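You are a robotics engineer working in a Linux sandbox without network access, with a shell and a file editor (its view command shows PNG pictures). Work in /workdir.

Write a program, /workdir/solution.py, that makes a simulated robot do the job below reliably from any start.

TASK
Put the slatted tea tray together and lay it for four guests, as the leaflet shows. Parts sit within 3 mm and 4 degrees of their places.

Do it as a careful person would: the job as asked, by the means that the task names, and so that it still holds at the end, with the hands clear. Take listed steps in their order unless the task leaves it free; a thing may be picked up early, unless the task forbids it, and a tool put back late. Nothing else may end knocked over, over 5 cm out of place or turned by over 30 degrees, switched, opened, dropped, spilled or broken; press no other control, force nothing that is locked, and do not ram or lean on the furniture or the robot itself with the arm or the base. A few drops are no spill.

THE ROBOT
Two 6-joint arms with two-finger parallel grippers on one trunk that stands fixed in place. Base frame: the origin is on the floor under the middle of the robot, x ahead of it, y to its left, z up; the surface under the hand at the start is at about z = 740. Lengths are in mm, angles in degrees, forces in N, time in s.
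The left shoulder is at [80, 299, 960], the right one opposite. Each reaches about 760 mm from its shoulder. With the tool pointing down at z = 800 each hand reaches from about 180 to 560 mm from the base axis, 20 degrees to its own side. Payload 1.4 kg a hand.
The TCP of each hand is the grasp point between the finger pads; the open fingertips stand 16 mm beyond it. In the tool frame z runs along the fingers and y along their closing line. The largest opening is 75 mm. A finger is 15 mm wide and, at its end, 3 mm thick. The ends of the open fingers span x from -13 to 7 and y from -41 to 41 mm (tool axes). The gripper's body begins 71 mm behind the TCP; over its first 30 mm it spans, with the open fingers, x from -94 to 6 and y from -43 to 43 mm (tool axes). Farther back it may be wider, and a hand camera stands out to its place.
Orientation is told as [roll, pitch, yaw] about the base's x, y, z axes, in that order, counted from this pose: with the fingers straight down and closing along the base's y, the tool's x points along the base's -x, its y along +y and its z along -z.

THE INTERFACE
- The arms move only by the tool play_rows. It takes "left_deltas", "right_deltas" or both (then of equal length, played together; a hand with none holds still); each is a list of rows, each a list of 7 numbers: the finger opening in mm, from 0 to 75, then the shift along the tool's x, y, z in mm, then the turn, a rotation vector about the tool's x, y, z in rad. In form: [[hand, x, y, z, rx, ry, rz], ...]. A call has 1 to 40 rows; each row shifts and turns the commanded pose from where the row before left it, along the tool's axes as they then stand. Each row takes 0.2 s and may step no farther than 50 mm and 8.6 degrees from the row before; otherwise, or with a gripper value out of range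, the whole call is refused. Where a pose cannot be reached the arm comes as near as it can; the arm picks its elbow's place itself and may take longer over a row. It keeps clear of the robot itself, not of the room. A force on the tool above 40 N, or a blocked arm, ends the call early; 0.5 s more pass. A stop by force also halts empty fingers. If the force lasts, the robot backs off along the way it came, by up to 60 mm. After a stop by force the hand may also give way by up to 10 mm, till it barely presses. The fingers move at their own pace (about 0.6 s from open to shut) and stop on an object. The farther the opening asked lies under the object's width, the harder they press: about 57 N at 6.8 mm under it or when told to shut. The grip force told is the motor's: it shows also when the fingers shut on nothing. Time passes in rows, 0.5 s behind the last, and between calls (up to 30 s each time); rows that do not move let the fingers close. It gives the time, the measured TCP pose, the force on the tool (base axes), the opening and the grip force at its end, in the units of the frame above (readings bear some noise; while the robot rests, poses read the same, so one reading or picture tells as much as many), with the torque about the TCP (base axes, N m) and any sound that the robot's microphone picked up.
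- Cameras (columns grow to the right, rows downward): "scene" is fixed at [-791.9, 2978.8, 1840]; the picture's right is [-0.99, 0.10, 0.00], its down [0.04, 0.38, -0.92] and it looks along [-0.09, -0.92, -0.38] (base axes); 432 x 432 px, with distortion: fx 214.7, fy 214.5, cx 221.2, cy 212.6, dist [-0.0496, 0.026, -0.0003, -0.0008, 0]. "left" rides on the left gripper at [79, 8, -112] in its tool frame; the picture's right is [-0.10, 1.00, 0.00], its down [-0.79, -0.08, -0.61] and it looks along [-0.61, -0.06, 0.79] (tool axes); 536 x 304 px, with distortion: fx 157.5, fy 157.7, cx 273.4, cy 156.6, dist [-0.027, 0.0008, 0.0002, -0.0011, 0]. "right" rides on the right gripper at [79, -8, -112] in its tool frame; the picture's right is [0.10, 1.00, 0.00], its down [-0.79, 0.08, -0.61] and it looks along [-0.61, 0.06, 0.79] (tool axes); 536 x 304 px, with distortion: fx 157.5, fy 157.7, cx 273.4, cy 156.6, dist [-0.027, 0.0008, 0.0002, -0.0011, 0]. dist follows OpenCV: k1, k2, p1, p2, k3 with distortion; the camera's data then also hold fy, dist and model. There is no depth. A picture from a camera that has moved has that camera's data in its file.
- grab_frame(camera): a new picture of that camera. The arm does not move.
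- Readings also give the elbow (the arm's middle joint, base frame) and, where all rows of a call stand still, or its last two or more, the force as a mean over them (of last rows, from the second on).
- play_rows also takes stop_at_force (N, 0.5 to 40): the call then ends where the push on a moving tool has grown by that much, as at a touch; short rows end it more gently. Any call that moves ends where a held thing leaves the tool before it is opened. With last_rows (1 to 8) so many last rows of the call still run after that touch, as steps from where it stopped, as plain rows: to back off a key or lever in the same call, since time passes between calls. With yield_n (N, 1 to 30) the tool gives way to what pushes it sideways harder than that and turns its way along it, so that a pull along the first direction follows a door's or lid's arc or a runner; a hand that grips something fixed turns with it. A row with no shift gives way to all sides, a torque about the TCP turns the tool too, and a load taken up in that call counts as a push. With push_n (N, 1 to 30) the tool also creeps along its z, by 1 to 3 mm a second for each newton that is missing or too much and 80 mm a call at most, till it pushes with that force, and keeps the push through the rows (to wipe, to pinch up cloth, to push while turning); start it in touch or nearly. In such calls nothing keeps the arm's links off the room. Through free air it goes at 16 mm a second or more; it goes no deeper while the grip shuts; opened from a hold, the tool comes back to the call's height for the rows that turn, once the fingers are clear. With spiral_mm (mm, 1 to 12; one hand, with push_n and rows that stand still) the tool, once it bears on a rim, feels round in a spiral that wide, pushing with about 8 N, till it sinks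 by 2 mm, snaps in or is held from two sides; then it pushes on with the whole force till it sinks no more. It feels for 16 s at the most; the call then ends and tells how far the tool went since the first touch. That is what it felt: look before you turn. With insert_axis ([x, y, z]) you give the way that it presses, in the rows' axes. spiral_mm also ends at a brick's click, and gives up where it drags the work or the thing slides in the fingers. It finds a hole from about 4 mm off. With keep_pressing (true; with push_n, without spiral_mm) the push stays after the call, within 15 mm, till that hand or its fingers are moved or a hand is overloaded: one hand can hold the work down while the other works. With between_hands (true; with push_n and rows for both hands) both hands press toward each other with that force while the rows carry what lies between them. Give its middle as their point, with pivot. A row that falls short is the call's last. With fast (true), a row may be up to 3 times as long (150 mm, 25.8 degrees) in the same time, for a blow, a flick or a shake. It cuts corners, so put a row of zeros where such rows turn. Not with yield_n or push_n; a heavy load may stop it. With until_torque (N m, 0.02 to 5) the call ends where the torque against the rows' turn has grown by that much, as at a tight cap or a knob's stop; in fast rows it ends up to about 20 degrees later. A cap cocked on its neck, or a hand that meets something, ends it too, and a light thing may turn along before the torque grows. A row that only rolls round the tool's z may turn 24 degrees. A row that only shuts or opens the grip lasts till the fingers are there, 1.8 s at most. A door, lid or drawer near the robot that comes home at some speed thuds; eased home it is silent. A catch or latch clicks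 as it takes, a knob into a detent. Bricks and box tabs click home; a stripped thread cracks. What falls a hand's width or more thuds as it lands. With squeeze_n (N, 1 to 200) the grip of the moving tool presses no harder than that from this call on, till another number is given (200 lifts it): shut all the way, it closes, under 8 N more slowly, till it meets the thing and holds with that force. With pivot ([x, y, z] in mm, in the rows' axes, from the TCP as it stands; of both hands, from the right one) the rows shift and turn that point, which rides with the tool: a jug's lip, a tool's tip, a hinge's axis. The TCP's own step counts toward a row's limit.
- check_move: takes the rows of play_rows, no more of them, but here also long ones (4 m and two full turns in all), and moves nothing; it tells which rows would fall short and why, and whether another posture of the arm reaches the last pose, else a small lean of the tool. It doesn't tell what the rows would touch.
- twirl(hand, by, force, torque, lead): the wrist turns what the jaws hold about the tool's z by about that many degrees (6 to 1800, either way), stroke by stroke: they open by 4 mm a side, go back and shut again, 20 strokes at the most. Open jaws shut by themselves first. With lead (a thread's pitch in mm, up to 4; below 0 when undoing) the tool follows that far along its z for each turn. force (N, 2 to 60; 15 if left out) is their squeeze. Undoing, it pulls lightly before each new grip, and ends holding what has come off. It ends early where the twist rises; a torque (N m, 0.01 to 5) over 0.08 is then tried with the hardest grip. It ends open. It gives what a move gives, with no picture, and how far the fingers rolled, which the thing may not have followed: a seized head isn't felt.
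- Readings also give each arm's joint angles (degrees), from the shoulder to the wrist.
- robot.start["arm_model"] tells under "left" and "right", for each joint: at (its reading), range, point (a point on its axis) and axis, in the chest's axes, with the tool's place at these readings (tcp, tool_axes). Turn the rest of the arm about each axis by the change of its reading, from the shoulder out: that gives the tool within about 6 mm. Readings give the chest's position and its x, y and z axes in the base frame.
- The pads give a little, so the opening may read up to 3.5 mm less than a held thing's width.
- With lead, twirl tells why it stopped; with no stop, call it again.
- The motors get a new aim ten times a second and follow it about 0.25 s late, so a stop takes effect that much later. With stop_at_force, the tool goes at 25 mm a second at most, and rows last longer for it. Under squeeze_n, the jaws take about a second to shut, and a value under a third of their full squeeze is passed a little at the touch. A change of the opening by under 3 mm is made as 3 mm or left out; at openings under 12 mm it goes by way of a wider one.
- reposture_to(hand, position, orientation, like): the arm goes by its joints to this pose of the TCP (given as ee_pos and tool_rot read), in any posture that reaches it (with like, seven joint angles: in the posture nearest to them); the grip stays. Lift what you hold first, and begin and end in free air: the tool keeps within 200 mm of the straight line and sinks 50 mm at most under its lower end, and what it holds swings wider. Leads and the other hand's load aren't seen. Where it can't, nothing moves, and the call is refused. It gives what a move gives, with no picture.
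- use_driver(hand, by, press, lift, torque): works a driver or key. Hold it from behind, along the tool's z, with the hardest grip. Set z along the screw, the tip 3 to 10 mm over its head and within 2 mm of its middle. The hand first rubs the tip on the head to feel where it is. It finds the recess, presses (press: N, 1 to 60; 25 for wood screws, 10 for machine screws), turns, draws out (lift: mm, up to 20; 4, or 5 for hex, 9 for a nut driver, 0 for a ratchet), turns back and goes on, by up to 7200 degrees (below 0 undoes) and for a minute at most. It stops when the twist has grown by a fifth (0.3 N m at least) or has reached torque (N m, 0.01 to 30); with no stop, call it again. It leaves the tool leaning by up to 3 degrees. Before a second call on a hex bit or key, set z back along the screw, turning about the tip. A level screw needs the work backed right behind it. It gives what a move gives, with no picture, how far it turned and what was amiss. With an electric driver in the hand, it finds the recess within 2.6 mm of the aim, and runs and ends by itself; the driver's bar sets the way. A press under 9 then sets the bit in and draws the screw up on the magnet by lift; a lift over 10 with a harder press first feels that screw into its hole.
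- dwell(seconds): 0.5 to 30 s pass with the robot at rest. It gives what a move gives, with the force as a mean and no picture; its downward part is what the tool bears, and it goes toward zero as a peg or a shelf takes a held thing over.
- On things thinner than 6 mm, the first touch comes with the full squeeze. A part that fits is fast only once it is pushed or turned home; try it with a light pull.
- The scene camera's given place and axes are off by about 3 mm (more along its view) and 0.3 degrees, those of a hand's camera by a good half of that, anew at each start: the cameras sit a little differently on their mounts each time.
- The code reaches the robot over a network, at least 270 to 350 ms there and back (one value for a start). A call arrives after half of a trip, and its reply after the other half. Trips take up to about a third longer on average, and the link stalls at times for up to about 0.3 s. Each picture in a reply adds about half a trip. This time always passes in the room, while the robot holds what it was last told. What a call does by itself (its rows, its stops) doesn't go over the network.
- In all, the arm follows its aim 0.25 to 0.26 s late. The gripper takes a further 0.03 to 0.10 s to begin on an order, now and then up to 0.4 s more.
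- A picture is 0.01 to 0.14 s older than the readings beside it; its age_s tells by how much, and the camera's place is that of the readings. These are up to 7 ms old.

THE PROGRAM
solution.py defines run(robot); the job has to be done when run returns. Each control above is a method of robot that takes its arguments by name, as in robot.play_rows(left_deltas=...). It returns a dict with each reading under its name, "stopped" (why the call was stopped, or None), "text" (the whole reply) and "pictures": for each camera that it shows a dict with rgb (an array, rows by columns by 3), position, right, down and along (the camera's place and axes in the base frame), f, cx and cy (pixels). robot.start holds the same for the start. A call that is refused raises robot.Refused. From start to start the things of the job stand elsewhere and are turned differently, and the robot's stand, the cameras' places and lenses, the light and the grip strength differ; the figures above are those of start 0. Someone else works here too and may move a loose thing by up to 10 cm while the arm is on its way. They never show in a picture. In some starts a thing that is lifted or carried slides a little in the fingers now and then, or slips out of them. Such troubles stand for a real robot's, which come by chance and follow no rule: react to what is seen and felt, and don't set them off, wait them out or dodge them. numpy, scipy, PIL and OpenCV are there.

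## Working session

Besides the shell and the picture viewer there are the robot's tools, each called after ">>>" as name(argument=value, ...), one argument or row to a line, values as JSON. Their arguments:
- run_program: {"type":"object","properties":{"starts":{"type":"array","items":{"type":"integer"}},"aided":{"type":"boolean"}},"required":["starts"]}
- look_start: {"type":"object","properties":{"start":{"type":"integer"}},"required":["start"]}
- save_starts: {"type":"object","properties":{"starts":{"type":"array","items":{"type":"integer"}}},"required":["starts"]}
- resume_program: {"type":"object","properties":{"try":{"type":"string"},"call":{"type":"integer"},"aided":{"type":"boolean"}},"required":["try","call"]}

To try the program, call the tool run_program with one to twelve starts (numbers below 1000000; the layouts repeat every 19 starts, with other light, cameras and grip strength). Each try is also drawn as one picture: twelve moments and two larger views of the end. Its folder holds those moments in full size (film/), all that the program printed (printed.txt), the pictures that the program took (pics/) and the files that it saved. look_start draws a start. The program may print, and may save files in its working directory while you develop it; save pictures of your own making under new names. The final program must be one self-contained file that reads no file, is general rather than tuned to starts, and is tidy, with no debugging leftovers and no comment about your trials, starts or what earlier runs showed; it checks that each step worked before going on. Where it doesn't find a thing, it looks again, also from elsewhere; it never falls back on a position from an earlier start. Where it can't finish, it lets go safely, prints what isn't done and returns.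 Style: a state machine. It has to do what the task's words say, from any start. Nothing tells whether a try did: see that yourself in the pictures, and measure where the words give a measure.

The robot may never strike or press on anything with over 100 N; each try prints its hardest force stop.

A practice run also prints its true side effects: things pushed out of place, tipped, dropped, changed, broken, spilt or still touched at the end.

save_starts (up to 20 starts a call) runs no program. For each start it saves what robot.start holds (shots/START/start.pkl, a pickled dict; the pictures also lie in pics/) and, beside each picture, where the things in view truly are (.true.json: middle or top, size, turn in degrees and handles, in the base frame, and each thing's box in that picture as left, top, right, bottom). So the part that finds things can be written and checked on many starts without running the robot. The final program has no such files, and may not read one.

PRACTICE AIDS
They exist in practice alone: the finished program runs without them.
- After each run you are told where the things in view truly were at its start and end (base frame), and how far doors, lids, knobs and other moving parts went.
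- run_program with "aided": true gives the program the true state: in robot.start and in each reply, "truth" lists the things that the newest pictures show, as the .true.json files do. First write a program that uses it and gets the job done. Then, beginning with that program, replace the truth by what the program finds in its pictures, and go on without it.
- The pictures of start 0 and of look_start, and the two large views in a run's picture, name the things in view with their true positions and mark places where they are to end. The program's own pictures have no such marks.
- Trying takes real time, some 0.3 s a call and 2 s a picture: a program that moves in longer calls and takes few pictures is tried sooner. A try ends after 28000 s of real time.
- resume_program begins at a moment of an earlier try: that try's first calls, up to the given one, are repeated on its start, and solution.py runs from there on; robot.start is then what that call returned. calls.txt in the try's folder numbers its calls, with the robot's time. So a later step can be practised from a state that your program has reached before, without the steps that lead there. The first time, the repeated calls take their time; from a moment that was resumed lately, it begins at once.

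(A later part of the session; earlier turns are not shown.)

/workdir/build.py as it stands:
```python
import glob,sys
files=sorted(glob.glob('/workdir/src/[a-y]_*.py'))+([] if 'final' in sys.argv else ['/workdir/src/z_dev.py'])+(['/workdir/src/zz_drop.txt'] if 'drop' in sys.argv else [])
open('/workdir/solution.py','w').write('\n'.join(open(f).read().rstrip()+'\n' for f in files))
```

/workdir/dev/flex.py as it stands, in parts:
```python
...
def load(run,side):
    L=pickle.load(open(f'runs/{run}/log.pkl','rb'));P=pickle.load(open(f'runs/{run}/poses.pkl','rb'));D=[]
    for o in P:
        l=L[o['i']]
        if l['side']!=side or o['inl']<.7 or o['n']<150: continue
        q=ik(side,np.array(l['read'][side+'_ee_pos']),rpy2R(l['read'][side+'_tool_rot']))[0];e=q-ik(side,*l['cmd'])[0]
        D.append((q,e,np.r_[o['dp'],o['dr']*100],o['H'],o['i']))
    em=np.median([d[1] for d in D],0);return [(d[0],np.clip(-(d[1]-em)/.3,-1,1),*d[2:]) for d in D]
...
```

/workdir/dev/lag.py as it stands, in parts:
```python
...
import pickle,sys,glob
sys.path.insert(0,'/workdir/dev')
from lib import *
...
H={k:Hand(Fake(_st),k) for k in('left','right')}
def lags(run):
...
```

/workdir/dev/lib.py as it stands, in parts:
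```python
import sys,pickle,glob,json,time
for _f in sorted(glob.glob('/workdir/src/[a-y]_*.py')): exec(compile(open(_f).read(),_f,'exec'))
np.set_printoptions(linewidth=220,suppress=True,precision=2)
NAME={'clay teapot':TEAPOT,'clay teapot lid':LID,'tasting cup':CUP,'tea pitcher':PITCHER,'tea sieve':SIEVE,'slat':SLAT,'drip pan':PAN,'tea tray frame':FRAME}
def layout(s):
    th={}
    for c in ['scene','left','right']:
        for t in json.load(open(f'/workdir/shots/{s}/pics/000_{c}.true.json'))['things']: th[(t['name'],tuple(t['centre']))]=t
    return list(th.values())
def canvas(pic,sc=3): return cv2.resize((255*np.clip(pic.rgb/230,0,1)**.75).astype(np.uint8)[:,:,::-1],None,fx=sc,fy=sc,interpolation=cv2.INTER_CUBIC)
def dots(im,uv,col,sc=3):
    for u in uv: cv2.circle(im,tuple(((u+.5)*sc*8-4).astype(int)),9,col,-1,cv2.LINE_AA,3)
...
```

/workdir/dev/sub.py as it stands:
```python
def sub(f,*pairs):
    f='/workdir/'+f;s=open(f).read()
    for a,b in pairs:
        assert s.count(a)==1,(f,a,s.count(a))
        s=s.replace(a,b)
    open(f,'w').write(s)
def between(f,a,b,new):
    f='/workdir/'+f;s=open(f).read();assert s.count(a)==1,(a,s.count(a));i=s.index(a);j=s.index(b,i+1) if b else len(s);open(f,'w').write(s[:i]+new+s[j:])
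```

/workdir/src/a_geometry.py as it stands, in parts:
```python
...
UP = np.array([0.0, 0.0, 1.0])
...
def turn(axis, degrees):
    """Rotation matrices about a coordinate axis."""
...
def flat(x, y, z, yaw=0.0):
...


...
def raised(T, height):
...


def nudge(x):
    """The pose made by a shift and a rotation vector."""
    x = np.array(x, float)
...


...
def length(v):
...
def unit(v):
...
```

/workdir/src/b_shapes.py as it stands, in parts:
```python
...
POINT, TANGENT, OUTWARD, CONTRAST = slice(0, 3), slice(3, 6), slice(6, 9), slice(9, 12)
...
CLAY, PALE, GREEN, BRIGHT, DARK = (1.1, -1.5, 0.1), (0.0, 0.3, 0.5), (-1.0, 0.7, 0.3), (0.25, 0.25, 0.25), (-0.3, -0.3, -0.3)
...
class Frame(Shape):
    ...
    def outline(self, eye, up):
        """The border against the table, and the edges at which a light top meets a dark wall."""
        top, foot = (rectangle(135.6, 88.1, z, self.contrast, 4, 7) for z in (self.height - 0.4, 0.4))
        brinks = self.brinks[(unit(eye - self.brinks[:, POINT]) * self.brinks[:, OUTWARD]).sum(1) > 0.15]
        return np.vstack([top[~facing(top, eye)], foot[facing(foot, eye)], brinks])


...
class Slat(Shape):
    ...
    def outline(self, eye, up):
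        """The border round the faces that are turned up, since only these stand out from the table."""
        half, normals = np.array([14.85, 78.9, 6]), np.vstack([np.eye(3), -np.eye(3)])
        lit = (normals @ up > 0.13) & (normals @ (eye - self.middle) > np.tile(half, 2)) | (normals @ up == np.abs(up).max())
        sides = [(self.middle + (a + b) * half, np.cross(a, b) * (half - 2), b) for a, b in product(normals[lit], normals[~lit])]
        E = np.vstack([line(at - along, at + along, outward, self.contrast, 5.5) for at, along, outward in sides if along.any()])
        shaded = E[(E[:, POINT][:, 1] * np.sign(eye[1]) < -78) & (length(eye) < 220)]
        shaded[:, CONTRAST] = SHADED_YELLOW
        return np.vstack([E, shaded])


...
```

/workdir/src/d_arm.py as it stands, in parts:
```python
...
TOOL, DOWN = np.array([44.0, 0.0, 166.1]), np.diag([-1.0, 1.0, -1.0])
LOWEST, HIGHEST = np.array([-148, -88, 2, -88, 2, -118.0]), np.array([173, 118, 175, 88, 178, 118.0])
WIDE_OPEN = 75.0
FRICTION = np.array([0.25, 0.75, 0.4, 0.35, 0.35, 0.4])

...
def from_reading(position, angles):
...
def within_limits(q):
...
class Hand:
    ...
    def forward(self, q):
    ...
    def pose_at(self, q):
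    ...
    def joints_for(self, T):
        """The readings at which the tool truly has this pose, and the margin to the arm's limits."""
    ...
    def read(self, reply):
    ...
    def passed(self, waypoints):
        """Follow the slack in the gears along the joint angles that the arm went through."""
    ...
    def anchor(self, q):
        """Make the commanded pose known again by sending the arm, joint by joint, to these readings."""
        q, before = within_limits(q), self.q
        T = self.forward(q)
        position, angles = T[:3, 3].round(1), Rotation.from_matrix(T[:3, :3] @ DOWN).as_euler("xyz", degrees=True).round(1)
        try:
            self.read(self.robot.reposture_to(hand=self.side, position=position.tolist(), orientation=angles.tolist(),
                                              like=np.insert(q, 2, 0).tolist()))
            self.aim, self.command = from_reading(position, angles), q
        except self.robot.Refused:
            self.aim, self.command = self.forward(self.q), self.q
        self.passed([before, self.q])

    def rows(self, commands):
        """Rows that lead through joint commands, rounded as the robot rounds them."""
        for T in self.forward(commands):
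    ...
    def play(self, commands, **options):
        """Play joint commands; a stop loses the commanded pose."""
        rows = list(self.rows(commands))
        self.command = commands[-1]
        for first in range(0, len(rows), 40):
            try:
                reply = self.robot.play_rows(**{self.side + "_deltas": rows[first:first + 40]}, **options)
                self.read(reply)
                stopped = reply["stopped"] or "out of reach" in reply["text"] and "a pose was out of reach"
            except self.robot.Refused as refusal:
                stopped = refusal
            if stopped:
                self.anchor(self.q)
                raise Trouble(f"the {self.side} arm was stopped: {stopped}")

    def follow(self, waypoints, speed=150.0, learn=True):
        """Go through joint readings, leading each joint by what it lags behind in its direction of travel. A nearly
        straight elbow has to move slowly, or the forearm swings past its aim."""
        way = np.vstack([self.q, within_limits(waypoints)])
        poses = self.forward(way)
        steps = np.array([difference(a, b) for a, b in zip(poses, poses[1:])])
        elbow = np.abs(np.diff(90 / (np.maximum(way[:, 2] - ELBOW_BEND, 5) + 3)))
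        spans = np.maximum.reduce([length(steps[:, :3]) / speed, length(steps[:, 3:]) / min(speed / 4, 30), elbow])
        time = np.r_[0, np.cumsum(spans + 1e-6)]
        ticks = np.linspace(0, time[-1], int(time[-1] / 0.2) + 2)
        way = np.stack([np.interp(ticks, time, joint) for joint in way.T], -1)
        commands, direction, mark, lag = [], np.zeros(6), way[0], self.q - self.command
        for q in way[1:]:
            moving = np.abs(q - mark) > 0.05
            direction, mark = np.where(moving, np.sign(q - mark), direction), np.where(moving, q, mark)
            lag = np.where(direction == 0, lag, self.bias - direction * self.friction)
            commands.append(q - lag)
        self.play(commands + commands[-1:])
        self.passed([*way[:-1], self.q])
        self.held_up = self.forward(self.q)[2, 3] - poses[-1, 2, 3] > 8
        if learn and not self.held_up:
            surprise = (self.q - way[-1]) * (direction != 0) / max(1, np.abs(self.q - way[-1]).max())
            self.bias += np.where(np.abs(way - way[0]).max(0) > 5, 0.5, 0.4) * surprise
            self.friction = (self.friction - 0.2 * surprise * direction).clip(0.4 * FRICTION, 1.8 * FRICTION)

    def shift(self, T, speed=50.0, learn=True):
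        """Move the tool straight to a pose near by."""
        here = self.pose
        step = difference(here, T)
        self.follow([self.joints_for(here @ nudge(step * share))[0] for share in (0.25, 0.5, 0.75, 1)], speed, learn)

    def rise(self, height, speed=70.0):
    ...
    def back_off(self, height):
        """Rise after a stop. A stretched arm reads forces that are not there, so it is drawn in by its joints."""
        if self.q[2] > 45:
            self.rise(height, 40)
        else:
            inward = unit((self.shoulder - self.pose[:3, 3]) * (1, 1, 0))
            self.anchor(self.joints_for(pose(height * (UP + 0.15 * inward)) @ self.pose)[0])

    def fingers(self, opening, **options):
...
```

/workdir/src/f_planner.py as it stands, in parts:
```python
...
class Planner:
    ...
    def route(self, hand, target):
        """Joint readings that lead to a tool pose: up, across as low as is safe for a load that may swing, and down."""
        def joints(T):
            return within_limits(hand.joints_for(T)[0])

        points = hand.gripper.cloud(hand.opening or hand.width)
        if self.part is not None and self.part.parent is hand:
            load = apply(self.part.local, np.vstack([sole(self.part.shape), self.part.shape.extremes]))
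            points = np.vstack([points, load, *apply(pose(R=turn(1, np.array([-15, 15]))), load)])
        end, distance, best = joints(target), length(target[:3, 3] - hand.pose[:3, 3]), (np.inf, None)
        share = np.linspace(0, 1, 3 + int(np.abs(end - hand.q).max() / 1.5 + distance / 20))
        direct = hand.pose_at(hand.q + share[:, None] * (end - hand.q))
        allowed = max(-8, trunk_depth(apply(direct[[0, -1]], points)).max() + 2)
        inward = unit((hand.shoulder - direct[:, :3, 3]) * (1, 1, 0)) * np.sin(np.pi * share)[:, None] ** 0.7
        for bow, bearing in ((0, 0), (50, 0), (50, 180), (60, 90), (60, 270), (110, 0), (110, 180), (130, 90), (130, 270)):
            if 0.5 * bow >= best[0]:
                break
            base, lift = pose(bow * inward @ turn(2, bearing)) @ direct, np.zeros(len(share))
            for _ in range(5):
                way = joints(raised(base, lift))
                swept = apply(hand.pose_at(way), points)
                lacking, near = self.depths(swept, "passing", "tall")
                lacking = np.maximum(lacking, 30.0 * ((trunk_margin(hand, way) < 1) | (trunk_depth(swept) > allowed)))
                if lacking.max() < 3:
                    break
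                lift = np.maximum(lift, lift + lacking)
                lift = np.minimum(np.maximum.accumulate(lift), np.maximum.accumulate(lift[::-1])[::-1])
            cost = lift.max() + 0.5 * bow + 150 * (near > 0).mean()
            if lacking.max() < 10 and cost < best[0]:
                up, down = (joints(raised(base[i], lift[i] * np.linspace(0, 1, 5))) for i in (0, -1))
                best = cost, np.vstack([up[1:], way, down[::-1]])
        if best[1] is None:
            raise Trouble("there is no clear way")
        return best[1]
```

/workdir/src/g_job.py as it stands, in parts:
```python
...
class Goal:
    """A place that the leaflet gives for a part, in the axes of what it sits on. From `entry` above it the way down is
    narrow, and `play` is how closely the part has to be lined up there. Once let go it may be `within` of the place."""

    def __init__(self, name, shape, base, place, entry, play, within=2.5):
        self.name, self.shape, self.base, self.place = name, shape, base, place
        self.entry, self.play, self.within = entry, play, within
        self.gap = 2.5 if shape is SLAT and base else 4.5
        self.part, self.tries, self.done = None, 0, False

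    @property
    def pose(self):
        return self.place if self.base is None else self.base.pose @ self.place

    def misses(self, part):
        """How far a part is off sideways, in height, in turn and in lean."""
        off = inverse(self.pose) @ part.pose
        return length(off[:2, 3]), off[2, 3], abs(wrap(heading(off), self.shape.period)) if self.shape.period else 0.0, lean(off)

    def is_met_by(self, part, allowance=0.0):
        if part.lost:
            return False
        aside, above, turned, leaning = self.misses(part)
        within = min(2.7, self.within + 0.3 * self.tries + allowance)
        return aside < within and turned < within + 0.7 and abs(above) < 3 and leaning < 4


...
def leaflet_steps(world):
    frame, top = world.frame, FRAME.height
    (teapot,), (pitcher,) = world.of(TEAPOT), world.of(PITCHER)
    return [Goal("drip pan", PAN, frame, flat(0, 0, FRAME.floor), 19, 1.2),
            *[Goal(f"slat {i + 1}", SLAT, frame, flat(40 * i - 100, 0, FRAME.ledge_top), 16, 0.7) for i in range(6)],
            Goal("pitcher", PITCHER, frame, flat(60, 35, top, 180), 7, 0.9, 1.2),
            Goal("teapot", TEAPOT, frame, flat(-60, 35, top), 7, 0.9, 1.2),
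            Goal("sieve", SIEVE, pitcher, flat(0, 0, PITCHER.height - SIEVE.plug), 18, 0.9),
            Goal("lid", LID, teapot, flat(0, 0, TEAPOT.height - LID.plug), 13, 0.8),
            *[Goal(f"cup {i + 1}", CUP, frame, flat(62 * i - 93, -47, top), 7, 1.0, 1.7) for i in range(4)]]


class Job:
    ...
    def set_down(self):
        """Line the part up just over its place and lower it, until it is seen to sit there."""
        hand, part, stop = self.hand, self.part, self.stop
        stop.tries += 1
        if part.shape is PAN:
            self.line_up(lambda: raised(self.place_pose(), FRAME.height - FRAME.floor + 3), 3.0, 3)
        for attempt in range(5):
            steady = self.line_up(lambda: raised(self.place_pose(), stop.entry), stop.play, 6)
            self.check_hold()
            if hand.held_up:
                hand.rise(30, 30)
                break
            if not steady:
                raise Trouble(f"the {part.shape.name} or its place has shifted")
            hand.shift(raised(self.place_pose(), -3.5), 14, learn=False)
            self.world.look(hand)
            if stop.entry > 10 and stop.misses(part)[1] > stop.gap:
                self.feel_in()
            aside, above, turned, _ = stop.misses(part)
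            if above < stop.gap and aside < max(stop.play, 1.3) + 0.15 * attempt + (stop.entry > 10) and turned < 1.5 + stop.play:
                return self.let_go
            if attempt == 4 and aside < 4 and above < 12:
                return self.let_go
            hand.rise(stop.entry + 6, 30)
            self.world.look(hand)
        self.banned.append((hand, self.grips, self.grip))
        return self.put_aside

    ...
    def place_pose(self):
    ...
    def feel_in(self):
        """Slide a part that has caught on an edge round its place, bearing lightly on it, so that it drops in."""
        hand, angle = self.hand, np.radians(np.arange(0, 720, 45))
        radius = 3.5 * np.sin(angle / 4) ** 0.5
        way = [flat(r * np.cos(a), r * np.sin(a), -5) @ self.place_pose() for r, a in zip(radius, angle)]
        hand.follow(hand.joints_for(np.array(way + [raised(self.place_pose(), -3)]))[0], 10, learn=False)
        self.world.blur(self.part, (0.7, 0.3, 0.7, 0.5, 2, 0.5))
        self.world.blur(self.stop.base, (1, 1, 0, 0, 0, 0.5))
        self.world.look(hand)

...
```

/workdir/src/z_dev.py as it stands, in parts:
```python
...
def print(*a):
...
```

```bash
cd /workdir; grep -n "facing" src/*.py; for r in 028_start123 027_start107 027_start101 027_start104; do echo $r; awk '/reach slat 1/{exit} /set_down/{p=1} p' runs/$r/trace.txt | sed 's/ inhand \[\([^]]*\)\]//; s/ M\[.*//; s/see //; s/  */ /g' | tail -8; done; grep -n "check" -A4 runs/028_start116/trace.txt | tail -26 | grep -v "^--" | sed 's/ inhand \[\([^]]*\)\]//; s/see //; s/  */ /g' | cut -c1-150
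```

```text
src/b_shapes.py:24:def facing(E, eye):
src/b_shapes.py:147:        return np.vstack([top[~facing(top, eye)], foot[facing(foot, eye)], brinks])
028_start123
 69s set_down 
 37 l 5F P1.00 est [ 1. 0.9 40.8] yaw -0.2 lean 0.1 TRUE [ 0. 1. 40.7] yaw 0.0 tilt 0
 40 l 5F P1.00 est [ 0.8 0.2 45. ] yaw -0.2 lean 0.2 TRUE [ 0. 1. 44.7] yaw 0.0 tilt 0
 42 l 5F P1.00 est [-0.1 0.4 18.3] yaw -0.1 lean 0.2 TRUE [-1. 0. 17.7] yaw 0.0 tilt 1
 44 l 5F P1.00 est [-0.9 1.7 0.8] yaw -0.0 lean 0.3 TRUE [-1. 2. 0.7] yaw 0.0 tilt 0
 84s check width 15.6
 48 l 4F P1.00 est [-1.8 1.8 0. ] yaw -0.1 lean 0.0 TRUE [-2. 2. -0.3] yaw 0.0 tilt 0
 50 l 4F P1.00 est [-1.7 1.8 0. ] yaw -0.2 lean 0.1 TRUE [-2. 2. -0.3] yaw 0.0 tilt 0
027_start107
 50 l 6F P1.00 est [ 1.2 -2. 17.8] yaw -0.1 lean 0.6 TRUE [ 1. -2. 16.7] yaw 0.0 tilt 1
 53 l 6F P1.00 est [-0.2 1.1 19.2] yaw -0.2 lean 0.4 TRUE [-1. 1. 18.7] yaw 0.0 tilt 0
 56 l 6F P1.00 est [ 0.6 -1.4 18.9] yaw 0.4 lean 0.2 TRUE [ 0. -2. 17.7] yaw 0.0 tilt 1
 59 l 6F P1.00 est [-0.5 -1. 19.2] yaw 0.0 lean 0.2 TRUE [-1. -1. 18.7] yaw 0.0 tilt 1
 61 l 5F P1.00 est [-0.7 0.1 1.1] yaw 0.2 lean 0.4 TRUE [-1. 0. -0.3] yaw 0.0 tilt 0
 106s check width 15.7
 65 l 5F P1.00 est [-1.9 0.9 0. ] yaw 0.0 lean 0.1 TRUE [-1. 1. -0.3] yaw 0.0 tilt 0
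 67 l 5F P1.00 est [-2.1 1. 0.1] yaw -0.0 lean 0.1 TRUE [-1. 1. -0.3] yaw 0.0 tilt 0
027_start101
 77s set_down 
 44 l 5F P1.00 est [-0.4 -0.8 17. ] yaw 0.1 lean 0.3 TRUE [ 0. -1. 16.7] yaw 0.0 tilt 0
 46 l 5F P1.00 est [-0.2 -1.5 1.1] yaw 0.1 lean 0.4 TRUE [ 0. -2. 0.7] yaw 0.0 tilt 0
 88s check width 15.6
 50 l 5F P1.00 est [-0.7 -1.7 0. ] yaw -0.0 lean 0.0 TRUE [ 0. -2. -0.3] yaw 0.0 tilt 0
 52 l 5F P1.00 est [-0.9 -1.8 0. ] yaw 0.0 lean 0.0 TRUE [ 0. -2. -0.3] yaw 0.0 tilt 0
027_start104
 44 l 5F P1.00 est [-0.7 -0.9 16.8] yaw 0.2 lean 0.4 TRUE [-1. -1. 15.7] yaw 0.0 tilt 0
 47 l 6F P1.00 est [ 0.3 -3.1 17.2] yaw -0.1 lean 0.4 TRUE [ 0. -3. 16.7] yaw 0.0 tilt 0
 50 l 6F P1.00 est [ 0.1 2.1 19.8] yaw -0.1 lean 0.3 TRUE [ 0. 2. 19.7] yaw 0.0 tilt 1
 53 l 6F P1.00 est [-0.4 -0.1 17.7] yaw -0.2 lean 0.3 TRUE [ 0. 0. 17.7] yaw 0.0 tilt 0
 55 l 6F P1.00 est [-0.4 2.2 1.3] yaw -0.1 lean 0.1 TRUE [-1. 2. 0.7] yaw 0.0 tilt 0
 100s check width 15.7
 59 l 5F P1.00 est [-0.8 2.4 0. ] yaw -0.1 lean 0.0 TRUE [-1. 2. -0.3] yaw 0.0 tilt 0
 61 l 5F P1.00 est [-0.8 2.4 0. ] yaw -0.1 lean 0.1 TRUE [-1. 2. -0.3] yaw 0.0 tilt 0
370- 1019s reach cup 2 left fam 0 at [566. 276.7 739.7] lean 0 tilt 0 to ('cup 2', array([320.6, 373.1]))
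371- 680 l 9F P1.00 grasp [-0.2 1.5 59. 0.2 -0.3 0.3] M[566. 276.7 755.7] L0 T[571.0, 290.0, 756.0] 39.0 0
381: 1056s check width 56.8
382- 697 l 11F P1.00 est [-0.5 -1.3 0. ] yaw 0.0 lean 0.0 TRUE [-1. -1. 0.] yaw 0.0 tilt 0 M[319.5 373.6 804.9] L0 T[322.0, 382.0, 804.0] -142.0 0
383- 699 l 11F P1.00 est [-0.5 -1.3 0. ] yaw 0.0 lean 0.0 TRUE [-1. -1. 0.] yaw 0.0 tilt 0 M[319.4 373.6 804.9] L0 T[322.0, 382.0, 804.0] -142.0 0
384- 1059s reach cup 3 left fam 0 at [567.1 594.4 740. ] lean 1 tilt 31 to ('cup 3', array([319.2, 311.1]))
385- 701 l 1 P0.96 grasp [32.7 0.4 52.9 0.1 0.9 -0. ] M[566.9 594.4 756. ] L1 T[565.0, 609.0, 756.0] -2.0 0
397: 1099s check width 56.8
398- 724 l 14F P0.95 est [-1.4 -1.4 -0.1] yaw -0.0 lean 0.0 TRUE [-3. -1. 0.] yaw -0.0 tilt 0 M[318. 312.7 804.9] L0 T[322.0, 322.0, 804.0] -64.0 0
399- 726 l 13F P0.93 est [-1.3 -1.5 -0.1] yaw 0.0 lean 0.0 TRUE [-3. -1. 0.] yaw -0.0 tilt 0 M[317.9 312.7 804.9] L0 T[322.0, 322.0, 804.0] -64.0 0
400- 1103s reach cup 4 left fam 0 at [635.3 -4.4 739.7] lean 0 tilt 45 to ('table', array([455., 75.]))
401- 728 l 1 P0.95 grasp [41.3 -2.1 42.5 -0. 0.1 -0.3] M[635.1 -4.3 755.7] L0 T[647.0, 12.0, 756.0] 113.0 0
416: 1149s check width 56.8
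417- 760 l 1 P0.95 est [ 1.4 -2. 0. ] yaw 0.0 lean 0.0 M[456.5 73. 756. ] L0 T[468.0, 85.0, 756.0] 112.0 0
418- 762 l 1 P0.95 est [ 1.7 -2.1 0. ] yaw 0.0 lean 0.0 M[456.7 72.9 756. ] L0 T[468.0, 85.0, 756.0] 112.0 0
419- 1153s reach cup 4 left fam 0 at [456.7 72.9 740. ] lean 0 tilt 0 to ('cup 4', array([317.8, 249.3]))
420- 764 l 10F P1.00 grasp [-3.4 -2.5 62.3 -0.1 -0.1 -0.1] M[457.9 73.4 756. ] L0 T[468.0, 85.0, 756.0] 112.0 0
434: 1201s check width 56.8
435- 793 l 9F P1.00 est [-1. 0.4 -0. ] yaw 0.0 lean 0.0 TRUE [-1. 1. 0.] yaw 0.0 tilt 0 M[318.2 250.4 805. ] L0 T[324.0, 258.0, 804.0] -30.0 0
436- 795 l 9F P1.00 est [-1.1 0.5 0. ] yaw -0.0 lean 0.0 TRUE [-1. 1. 0.] yaw 0.0 tilt 0 M[318.3 250.5 805. ] L0 T[324.0, 258.0, 804.0] -30.0 0
437- 1204s inspect 
438- 797 l 15F P0.97 est [-1.1 0.5 0. ] yaw 0.0 lean 0.0 TRUE [-1. 1. 0.] yaw 0.0 tilt 0
```

```bash
cd /workdir; cat dev/fin.py; python3 - <<'E'
import pickle
for run,names in (('028_start116',('tea tray frame','tasting cup')),('028_start123',('tea tray frame','drip pan'))):
    L=pickle.load(open(f'/workdir/runs/{run}/log.pkl','rb'))['looks'];last=None
    for l in L:
        t=[(x['name'][-5:],*x['centre'][:2],x['yaw'] if 'cup' not in x['name'] else '') for x in l['truth'] or [] if x['name'] in names and ('cup' not in x['name'] or x['centre'][2]>800 and x['centre'][2]<805 and abs(x['centre'][1]-320)<8) and ('pan' not in x['name'] or 755<x['centre'][2]<762)]
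        for x in t:
            if last is None: last={}
            if last.get(x[0])!=x: print(run,l['n'],l['state'],x);last[x[0]]=x
E
```

```text
# worst true errors at the end of aided runs, from the last truth of each part
import sys,os
from runlib import *
for name in sorted(os.listdir('/workdir/runs')):
    if not name.startswith(tuple(sys.argv[1:])) or not os.path.exists(f'/workdir/runs/{name}/log.pkl'): continue
    L=pickle.load(open(f'/workdir/runs/{name}/log.pkl','rb'));ts=[l['truth'] for l in L['looks'] if l['state']=='inspect' and l['truth']][-2:]
    if not ts: print(name,'no inspect');continue
    T={(t['name'],*np.round(np.array(t['centre'][:2])/15)):t for tt in ts for t in tt if t['name'] in NAME};F=[t for t in T.values() if t['name']=='tea tray frame'][0];B=inverse(flat(*F['centre'][:2],0,F['yaw']));w={}
    G={PAN:[(0,0,760,0)],SLAT:[(x,0,782,0) for x in range(-100,101,40)],TEAPOT:[(-59,35,816,0)],PITCHER:[(60,35,821,180)],LID:[(-60,35,851,0)],SIEVE:[(60,35,853,0)],CUP:[(x,-47,804,0) for x in (-93,-31,31,93)]}
    for t in T.values():
        sh=NAME[t['name']]
        if sh is FRAME: continue
        p=apply(B,np.array([t['centre']]))[0];g=min(G[sh],key=lambda g:length(p-g[:3]));w[sh.name]=np.maximum(w.get(sh.name,0),(length(p-g[:3]),abs(wrap(t['yaw']-F['yaw']-g[3],sh.period)) if sh.period else 0,t['tilt']))
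    print(name,' '.join(f"{k[-7:]} {v[0]:.1f}"+(f'/{v[1]:.0f}' if v[1] else '')+(f' TILT{v[2]}' if v[2]>1 else '')+('!!' if v[0]>2.7 or v[1]>3 else '') for k,v in w.items()))
028_start116 0 survey ('frame', 370.0, 350.0, -90.0)
028_start116 724 check ('g cup', 322.0, 322.0, '')
028_start123 0 survey ('frame', 420.0, 350.0, -90.0)
028_start123 44 set_down ('p pan', 422.0, 351.0, 90.0)
028_start123 48 check ('p pan', 422.0, 352.0, 90.0)
```

```bash
cd /workdir; sed -n 1,100p src/a_geometry.py | grep -n "^def " -A1 | grep -v "^--" | cut -c1-140; cat > /tmp/e.py <<'E'
import sys;sys.path.insert(0,'/workdir/dev')
from sub import *
sub('src/b_shapes.py',
('''def facing(E, eye):
    return ((eye - E[:, POINT]) * E[:, OUTWARD]).sum(1) > 0
''','''def facing(E, eye):
    """Which edges have a wall under them that the eye does more than graze."""
    return (unit(eye - E[:, POINT]) * E[:, OUTWARD]).sum(1) > 0.16
'''),
('''        brinks = self.brinks[(unit(eye - self.brinks[:, POINT]) * self.brinks[:, OUTWARD]).sum(1) > 0.15]
        return np.vstack([top[~facing(top, eye)], foot[facing(foot, eye)], brinks])
''','''        return np.vstack([top[~facing(top, eye)], foot[facing(top, eye)], self.brinks[facing(self.brinks, eye)]])
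'''),
('''        shaded = E[(E[:, POINT]''','''        E[facing(E, eye) & (E[:, OUTWARD][:, 1] != 0) & (length(eye) < 220), CONTRAST] = BRIGHT
        shaded = E[(E[:, POINT]'''))
sub('src/d_arm.py',
('WIDE_OPEN = 75.0\n','WIDE_OPEN, STRAIGHTEST = 75.0, 37.0\n'),
('''    @property
    def pose(self):
        return self.pose_at(self.q)
''','''    def joints_near(self, T):
        """Readings for a pose. A straight elbow reads forces that are not there, so the tool rather leans outward about its tip."""
        at, tilt = T[..., :3, 3], np.zeros(T.shape[:-2])
        outward = turn(2, np.degrees(np.arctan2(at[..., 1] - self.shoulder[1], at[..., 0] - self.shoulder[0])))

        def leaning(angle):
            return self.joints_for(pose(at, outward @ turn(1, -angle) @ outward.swapaxes(-1, -2) @ T[..., :3, :3]))[0]

        for step in 16 / 2 ** np.arange(9) if leaning(tilt)[..., 2].min() < STRAIGHTEST else ():
            q = leaning(tilt + step)
            tilt = tilt + step * ((q[..., 2] < STRAIGHTEST) & (q[..., 3] > LOWEST[3] + 3))
        return within_limits(leaning(tilt))

    @property
    def pose(self):
        return self.pose_at(self.q)
'''),
('''        q, before = within_limits(q), self.q
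        T = self.forward(q)
        position, angles = T[:3, 3].round(1), Rotation.from_matrix(T[:3, :3] @ DOWN).as_euler("xyz", degrees=True).round(1)
        try:
            self.read(self.robot.reposture_to(hand=self.side, position=position.tolist(), orientation=angles.tolist(),
                                              like=np.insert(q, 2, 0).tolist()))
            self.aim, self.command = from_reading(position, angles), q
        except self.robot.Refused:
            self.aim, self.command = self.forward(self.q), self.q
        self.passed([before, self.q])
''','''        q, before = within_limits(q), self.q
        T = self.forward(q)
        position, angles = T[:3, 3].round(1), Rotation.from_matrix(T[:3, :3] @ DOWN).as_euler("xyz", degrees=True).round(1)
        try:
            reply = self.robot.reposture_to(hand=self.side, position=position.tolist(), orientation=angles.tolist(),
                                            like=np.insert(q, 2, 0).tolist())
            self.read(reply)
            arrived = not reply["stopped"] and np.abs(self.q - q).max() < 4
        except self.robot.Refused:
            arrived = False
        self.aim, self.command = (from_reading(position, angles), q) if arrived else (self.forward(self.q), self.q)
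        self.passed([before, self.q])
'''),
('''            except self.robot.Refused as refusal:
                stopped = refusal
            if stopped:
''','''            except self.robot.Refused as refusal:
                stopped = refusal
            if not stopped and first + 40 >= len(rows) and length(self.forward(self.q)[:3, 3] - self.aim[:3, 3]) > 32:
                stopped = "it rests far from its aim"
            if stopped:
'''),
('''        self.held_up = self.forward(self.q)[2, 3] - poses[-1, 2, 3] > 8
''','''        self.held_up = self.forward(self.q)[2, 3] - poses[-1, 2, 3] > 8 and poses[-1, 2, 3] < poses[:, 2, 3].max()
'''),
('''            self.bias += np.where(np.abs(way - way[0]).max(0) > 5, 0.5, 0.4) * surprise
''','''            self.bias = (self.bias + np.where(np.abs(way - way[0]).max(0) > 5, 0.5, 0.4) * surprise).clip(-1.5, 1.5)
'''),
('''        self.follow([self.joints_for(here @ nudge(step * share))[0] for share in (0.25, 0.5, 0.75, 1)], speed, learn)
''','''        self.follow(self.joints_near(here @ nudge(np.outer((0.25, 0.5, 0.75, 1), step))), speed, learn)
'''),
('''            self.anchor(self.joints_for(pose(height * (UP + 0.15 * inward)) @ self.pose)[0])
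''','''            self.anchor(self.joints_near(pose(height * (UP + 0.15 * inward)) @ self.pose))
'''))
sub('src/f_planner.py',
('''        def joints(T):
            return within_limits(hand.joints_for(T)[0])

''',''),
('end, distance, best = joints(target)','end, distance, best = hand.joints_near(target)'),
('way = joints(raised(base, lift))','way = hand.joints_near(raised(base, lift))'),
('up, down = (joints(raised(','up, down = (hand.joints_near(raised('))
sub('src/g_job.py',
('within=2.5):','within=2.3):'),
('19, 1.2),','19, 1.2, 1.6),'),
('180), 7, 0.9, 1.2)','180), 7, 0.9, 1.3)'),
('top), 7, 0.9, 1.2)','top), 7, 0.9, 1.3)'),
('7, 1.0, 1.7)','7, 1.0, 1.3)'),
('aside < max(stop.play, 1.3) + 0.15 * attempt + (stop.entry > 10) and','aside < stop.within + 0.15 * attempt and'),
('hand.follow(hand.joints_for(np.array(way + [raised(self.place_pose(), -3)]))[0], 10','hand.follow(hand.joints_near(np.array(way + [raised(self.place_pose(), -3)])), 10'))
E
python3 /tmp/e.py && python3 build.py && sed -n '/^def pose/,/^def raised/p' src/a_geometry.py
```

```text
20:def turn(axis, degrees):
21-    """Rotation matrices about a coordinate axis."""
32:def pose(position=(0, 0, 0), R=np.eye(3)):
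33-    position = np.asarray(position, float)
39:def flat(x, y, z, yaw=0.0):
40-    return pose(np.stack(np.broadcast_arrays(x, y, z), -1), turn(2, yaw))
43:def inverse(T):
44-    R = np.swapaxes(T[..., :3, :3], -1, -2)
48:def apply(T, points):
49-    return points @ np.swapaxes(T[..., :3, :3], -1, -2) + T[..., None, :3, 3]
52:def raised(T, height):
53-    return flat(0, 0, height) @ T
56:def nudge(x):
57-    """The pose made by a shift and a rotation vector."""
62:def difference(A, B):
63-    """Shift and rotation vector that lead from pose A to pose B, in A's axes."""
68:def heading(T):
69-    return np.degrees(np.arctan2(T[..., 1, 0] - T[..., 0, 1], T[..., 0, 0] + T[..., 1, 1]))
72:def lean(T):
73-    return np.degrees(np.arccos(np.clip(T[..., 2, 2], -1, 1)))
76:def upright(T):
77-    return flat(*T[:3, 3], heading(T))
80:def wrap(angle, period=360.0):
81-    return (angle + period / 2) % period - period / 2
84:def length(v):
85-    return np.sqrt((v * v).sum(-1))
88:def unit(v):
89-    return v / (length(v)[..., None] + 1e-12)
92:def resample(corners, step):
93-    """Points at even distances along a polyline, and its direction there."""
def pose(position=(0, 0, 0), R=np.eye(3)):
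    position = np.asarray(position, float)
    T = np.zeros(np.broadcast_shapes(position.shape[:-1], R.shape[:-2]) + (4, 4))
    T[..., :3, :3], T[..., :3, 3], T[..., 3, 3] = R, position, 1
    return T


def flat(x, y, z, yaw=0.0):
    return pose(np.stack(np.broadcast_arrays(x, y, z), -1), turn(2, yaw))


def inverse(T):
    R = np.swapaxes(T[..., :3, :3], -1, -2)
    return pose(-(R @ T[..., :3, 3:])[..., 0], R)


def apply(T, points):
    return points @ np.swapaxes(T[..., :3, :3], -1, -2) + T[..., None, :3, 3]


def raised(T, height):
```

```bash
cd /workdir/dev; python3 - <<'E'
from lag import *
D=[]
for d in sorted(glob.glob('/workdir/runs/02[678]*')):
    if 'start113' in d: continue
    for r in lags(d.split('/')[-1]):
        if not r['stop']: h=H[r['side']];D.append(length(h.forward(r['q'])[:3,3]-h.forward(r['cmd'])[:3,3]))
print(np.percentile(D,[50,90,99,99.9]),np.sort(D)[-12:].round(0))
h=H['left']
T=flat(np.linspace(480,620,8),300,900)@pose(R=DOWN)
q=h.joints_near(T);print(q.round(1),(h.pose_at(q)[:,:3,3]-T[:,:3,3]).round(1),h.joints_near(T[5]))
E
```

```text
[ 6.83 12.42 18.89 26.25] [27. 27. 27. 27. 28. 28. 29. 29. 30. 30. 33. 33.]
[[-0.  46.6 57.4 76.  90.   0. ]
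 [-0.  53.8 44.4 81.8 90.   0. ]
 [-0.  57.6 36.8 82.7 90.   0. ]
 [-0.  57.4 36.7 78.1 90.   0. ]
 [-0.  57.3 37.  73.2 90.   0. ]
 [-0.  57.5 36.9 68.5 90.   0. ]
 [-0.  57.9 36.7 63.8 90.   0. ]
 [-0.  58.5 36.8 58.8 90.   0. ]] [[ 0.  0. -0.]
 [ 0.  0. -0.]
 [ 0.  0.  0.]
 [-0.  0.  0.]
 [ 0.  0.  0.]
 [ 0.  0.  0.]
 [ 0.  0.  0.]
 [ 0.  0.  0.]] [-0.   57.49 36.94 68.51 90.    0.  ]
```

```bash
cd /workdir; cat > /tmp/e.py <<'E'
import sys;sys.path.insert(0,'/workdir/dev')
from sub import *
sub('src/d_arm.py',
('''        """Rise after a stop. A stretched arm reads forces that are not there, so it is drawn in by its joints."""
        if self.q[2] > 45:
            self.rise(height, 40)
''','''        """Rise after trouble, and make sure of the commanded pose. A stretched arm is drawn in by its joints."""
        if self.q[2] > 45:
            self.rise(height, 40)
            self.anchor(self.command)
'''))
E
python3 /tmp/e.py && python3 build.py && timeout 550 python3 dev/plan.py 3 18 2>&1 | tail -40 | cut -c1-200
```

```text
3 12s drippa:l30(59) slat1:l10(37) slat2:r0(52)>l20(20) slat3:r0(47)>l10 slat5:r-20(32) slat6:r10(33) teapot:lb58(154)>l30(35) lid:l38(98)>l30(35) cup1:r0(42)>l0 cup2:r30(35) cup3:r38(69)>r10 cup4:r58
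18 26s slat5:la0(61)>l0 slat6:rb50(113)>l0 pitche:l20(20) teapot:la54(95)>l0 sieve:r0(36)>l0 lid:l30(35) cup1:l0(18) cup2:l20(20) cup3:l10(35) cup4:la61(129)>l0
```

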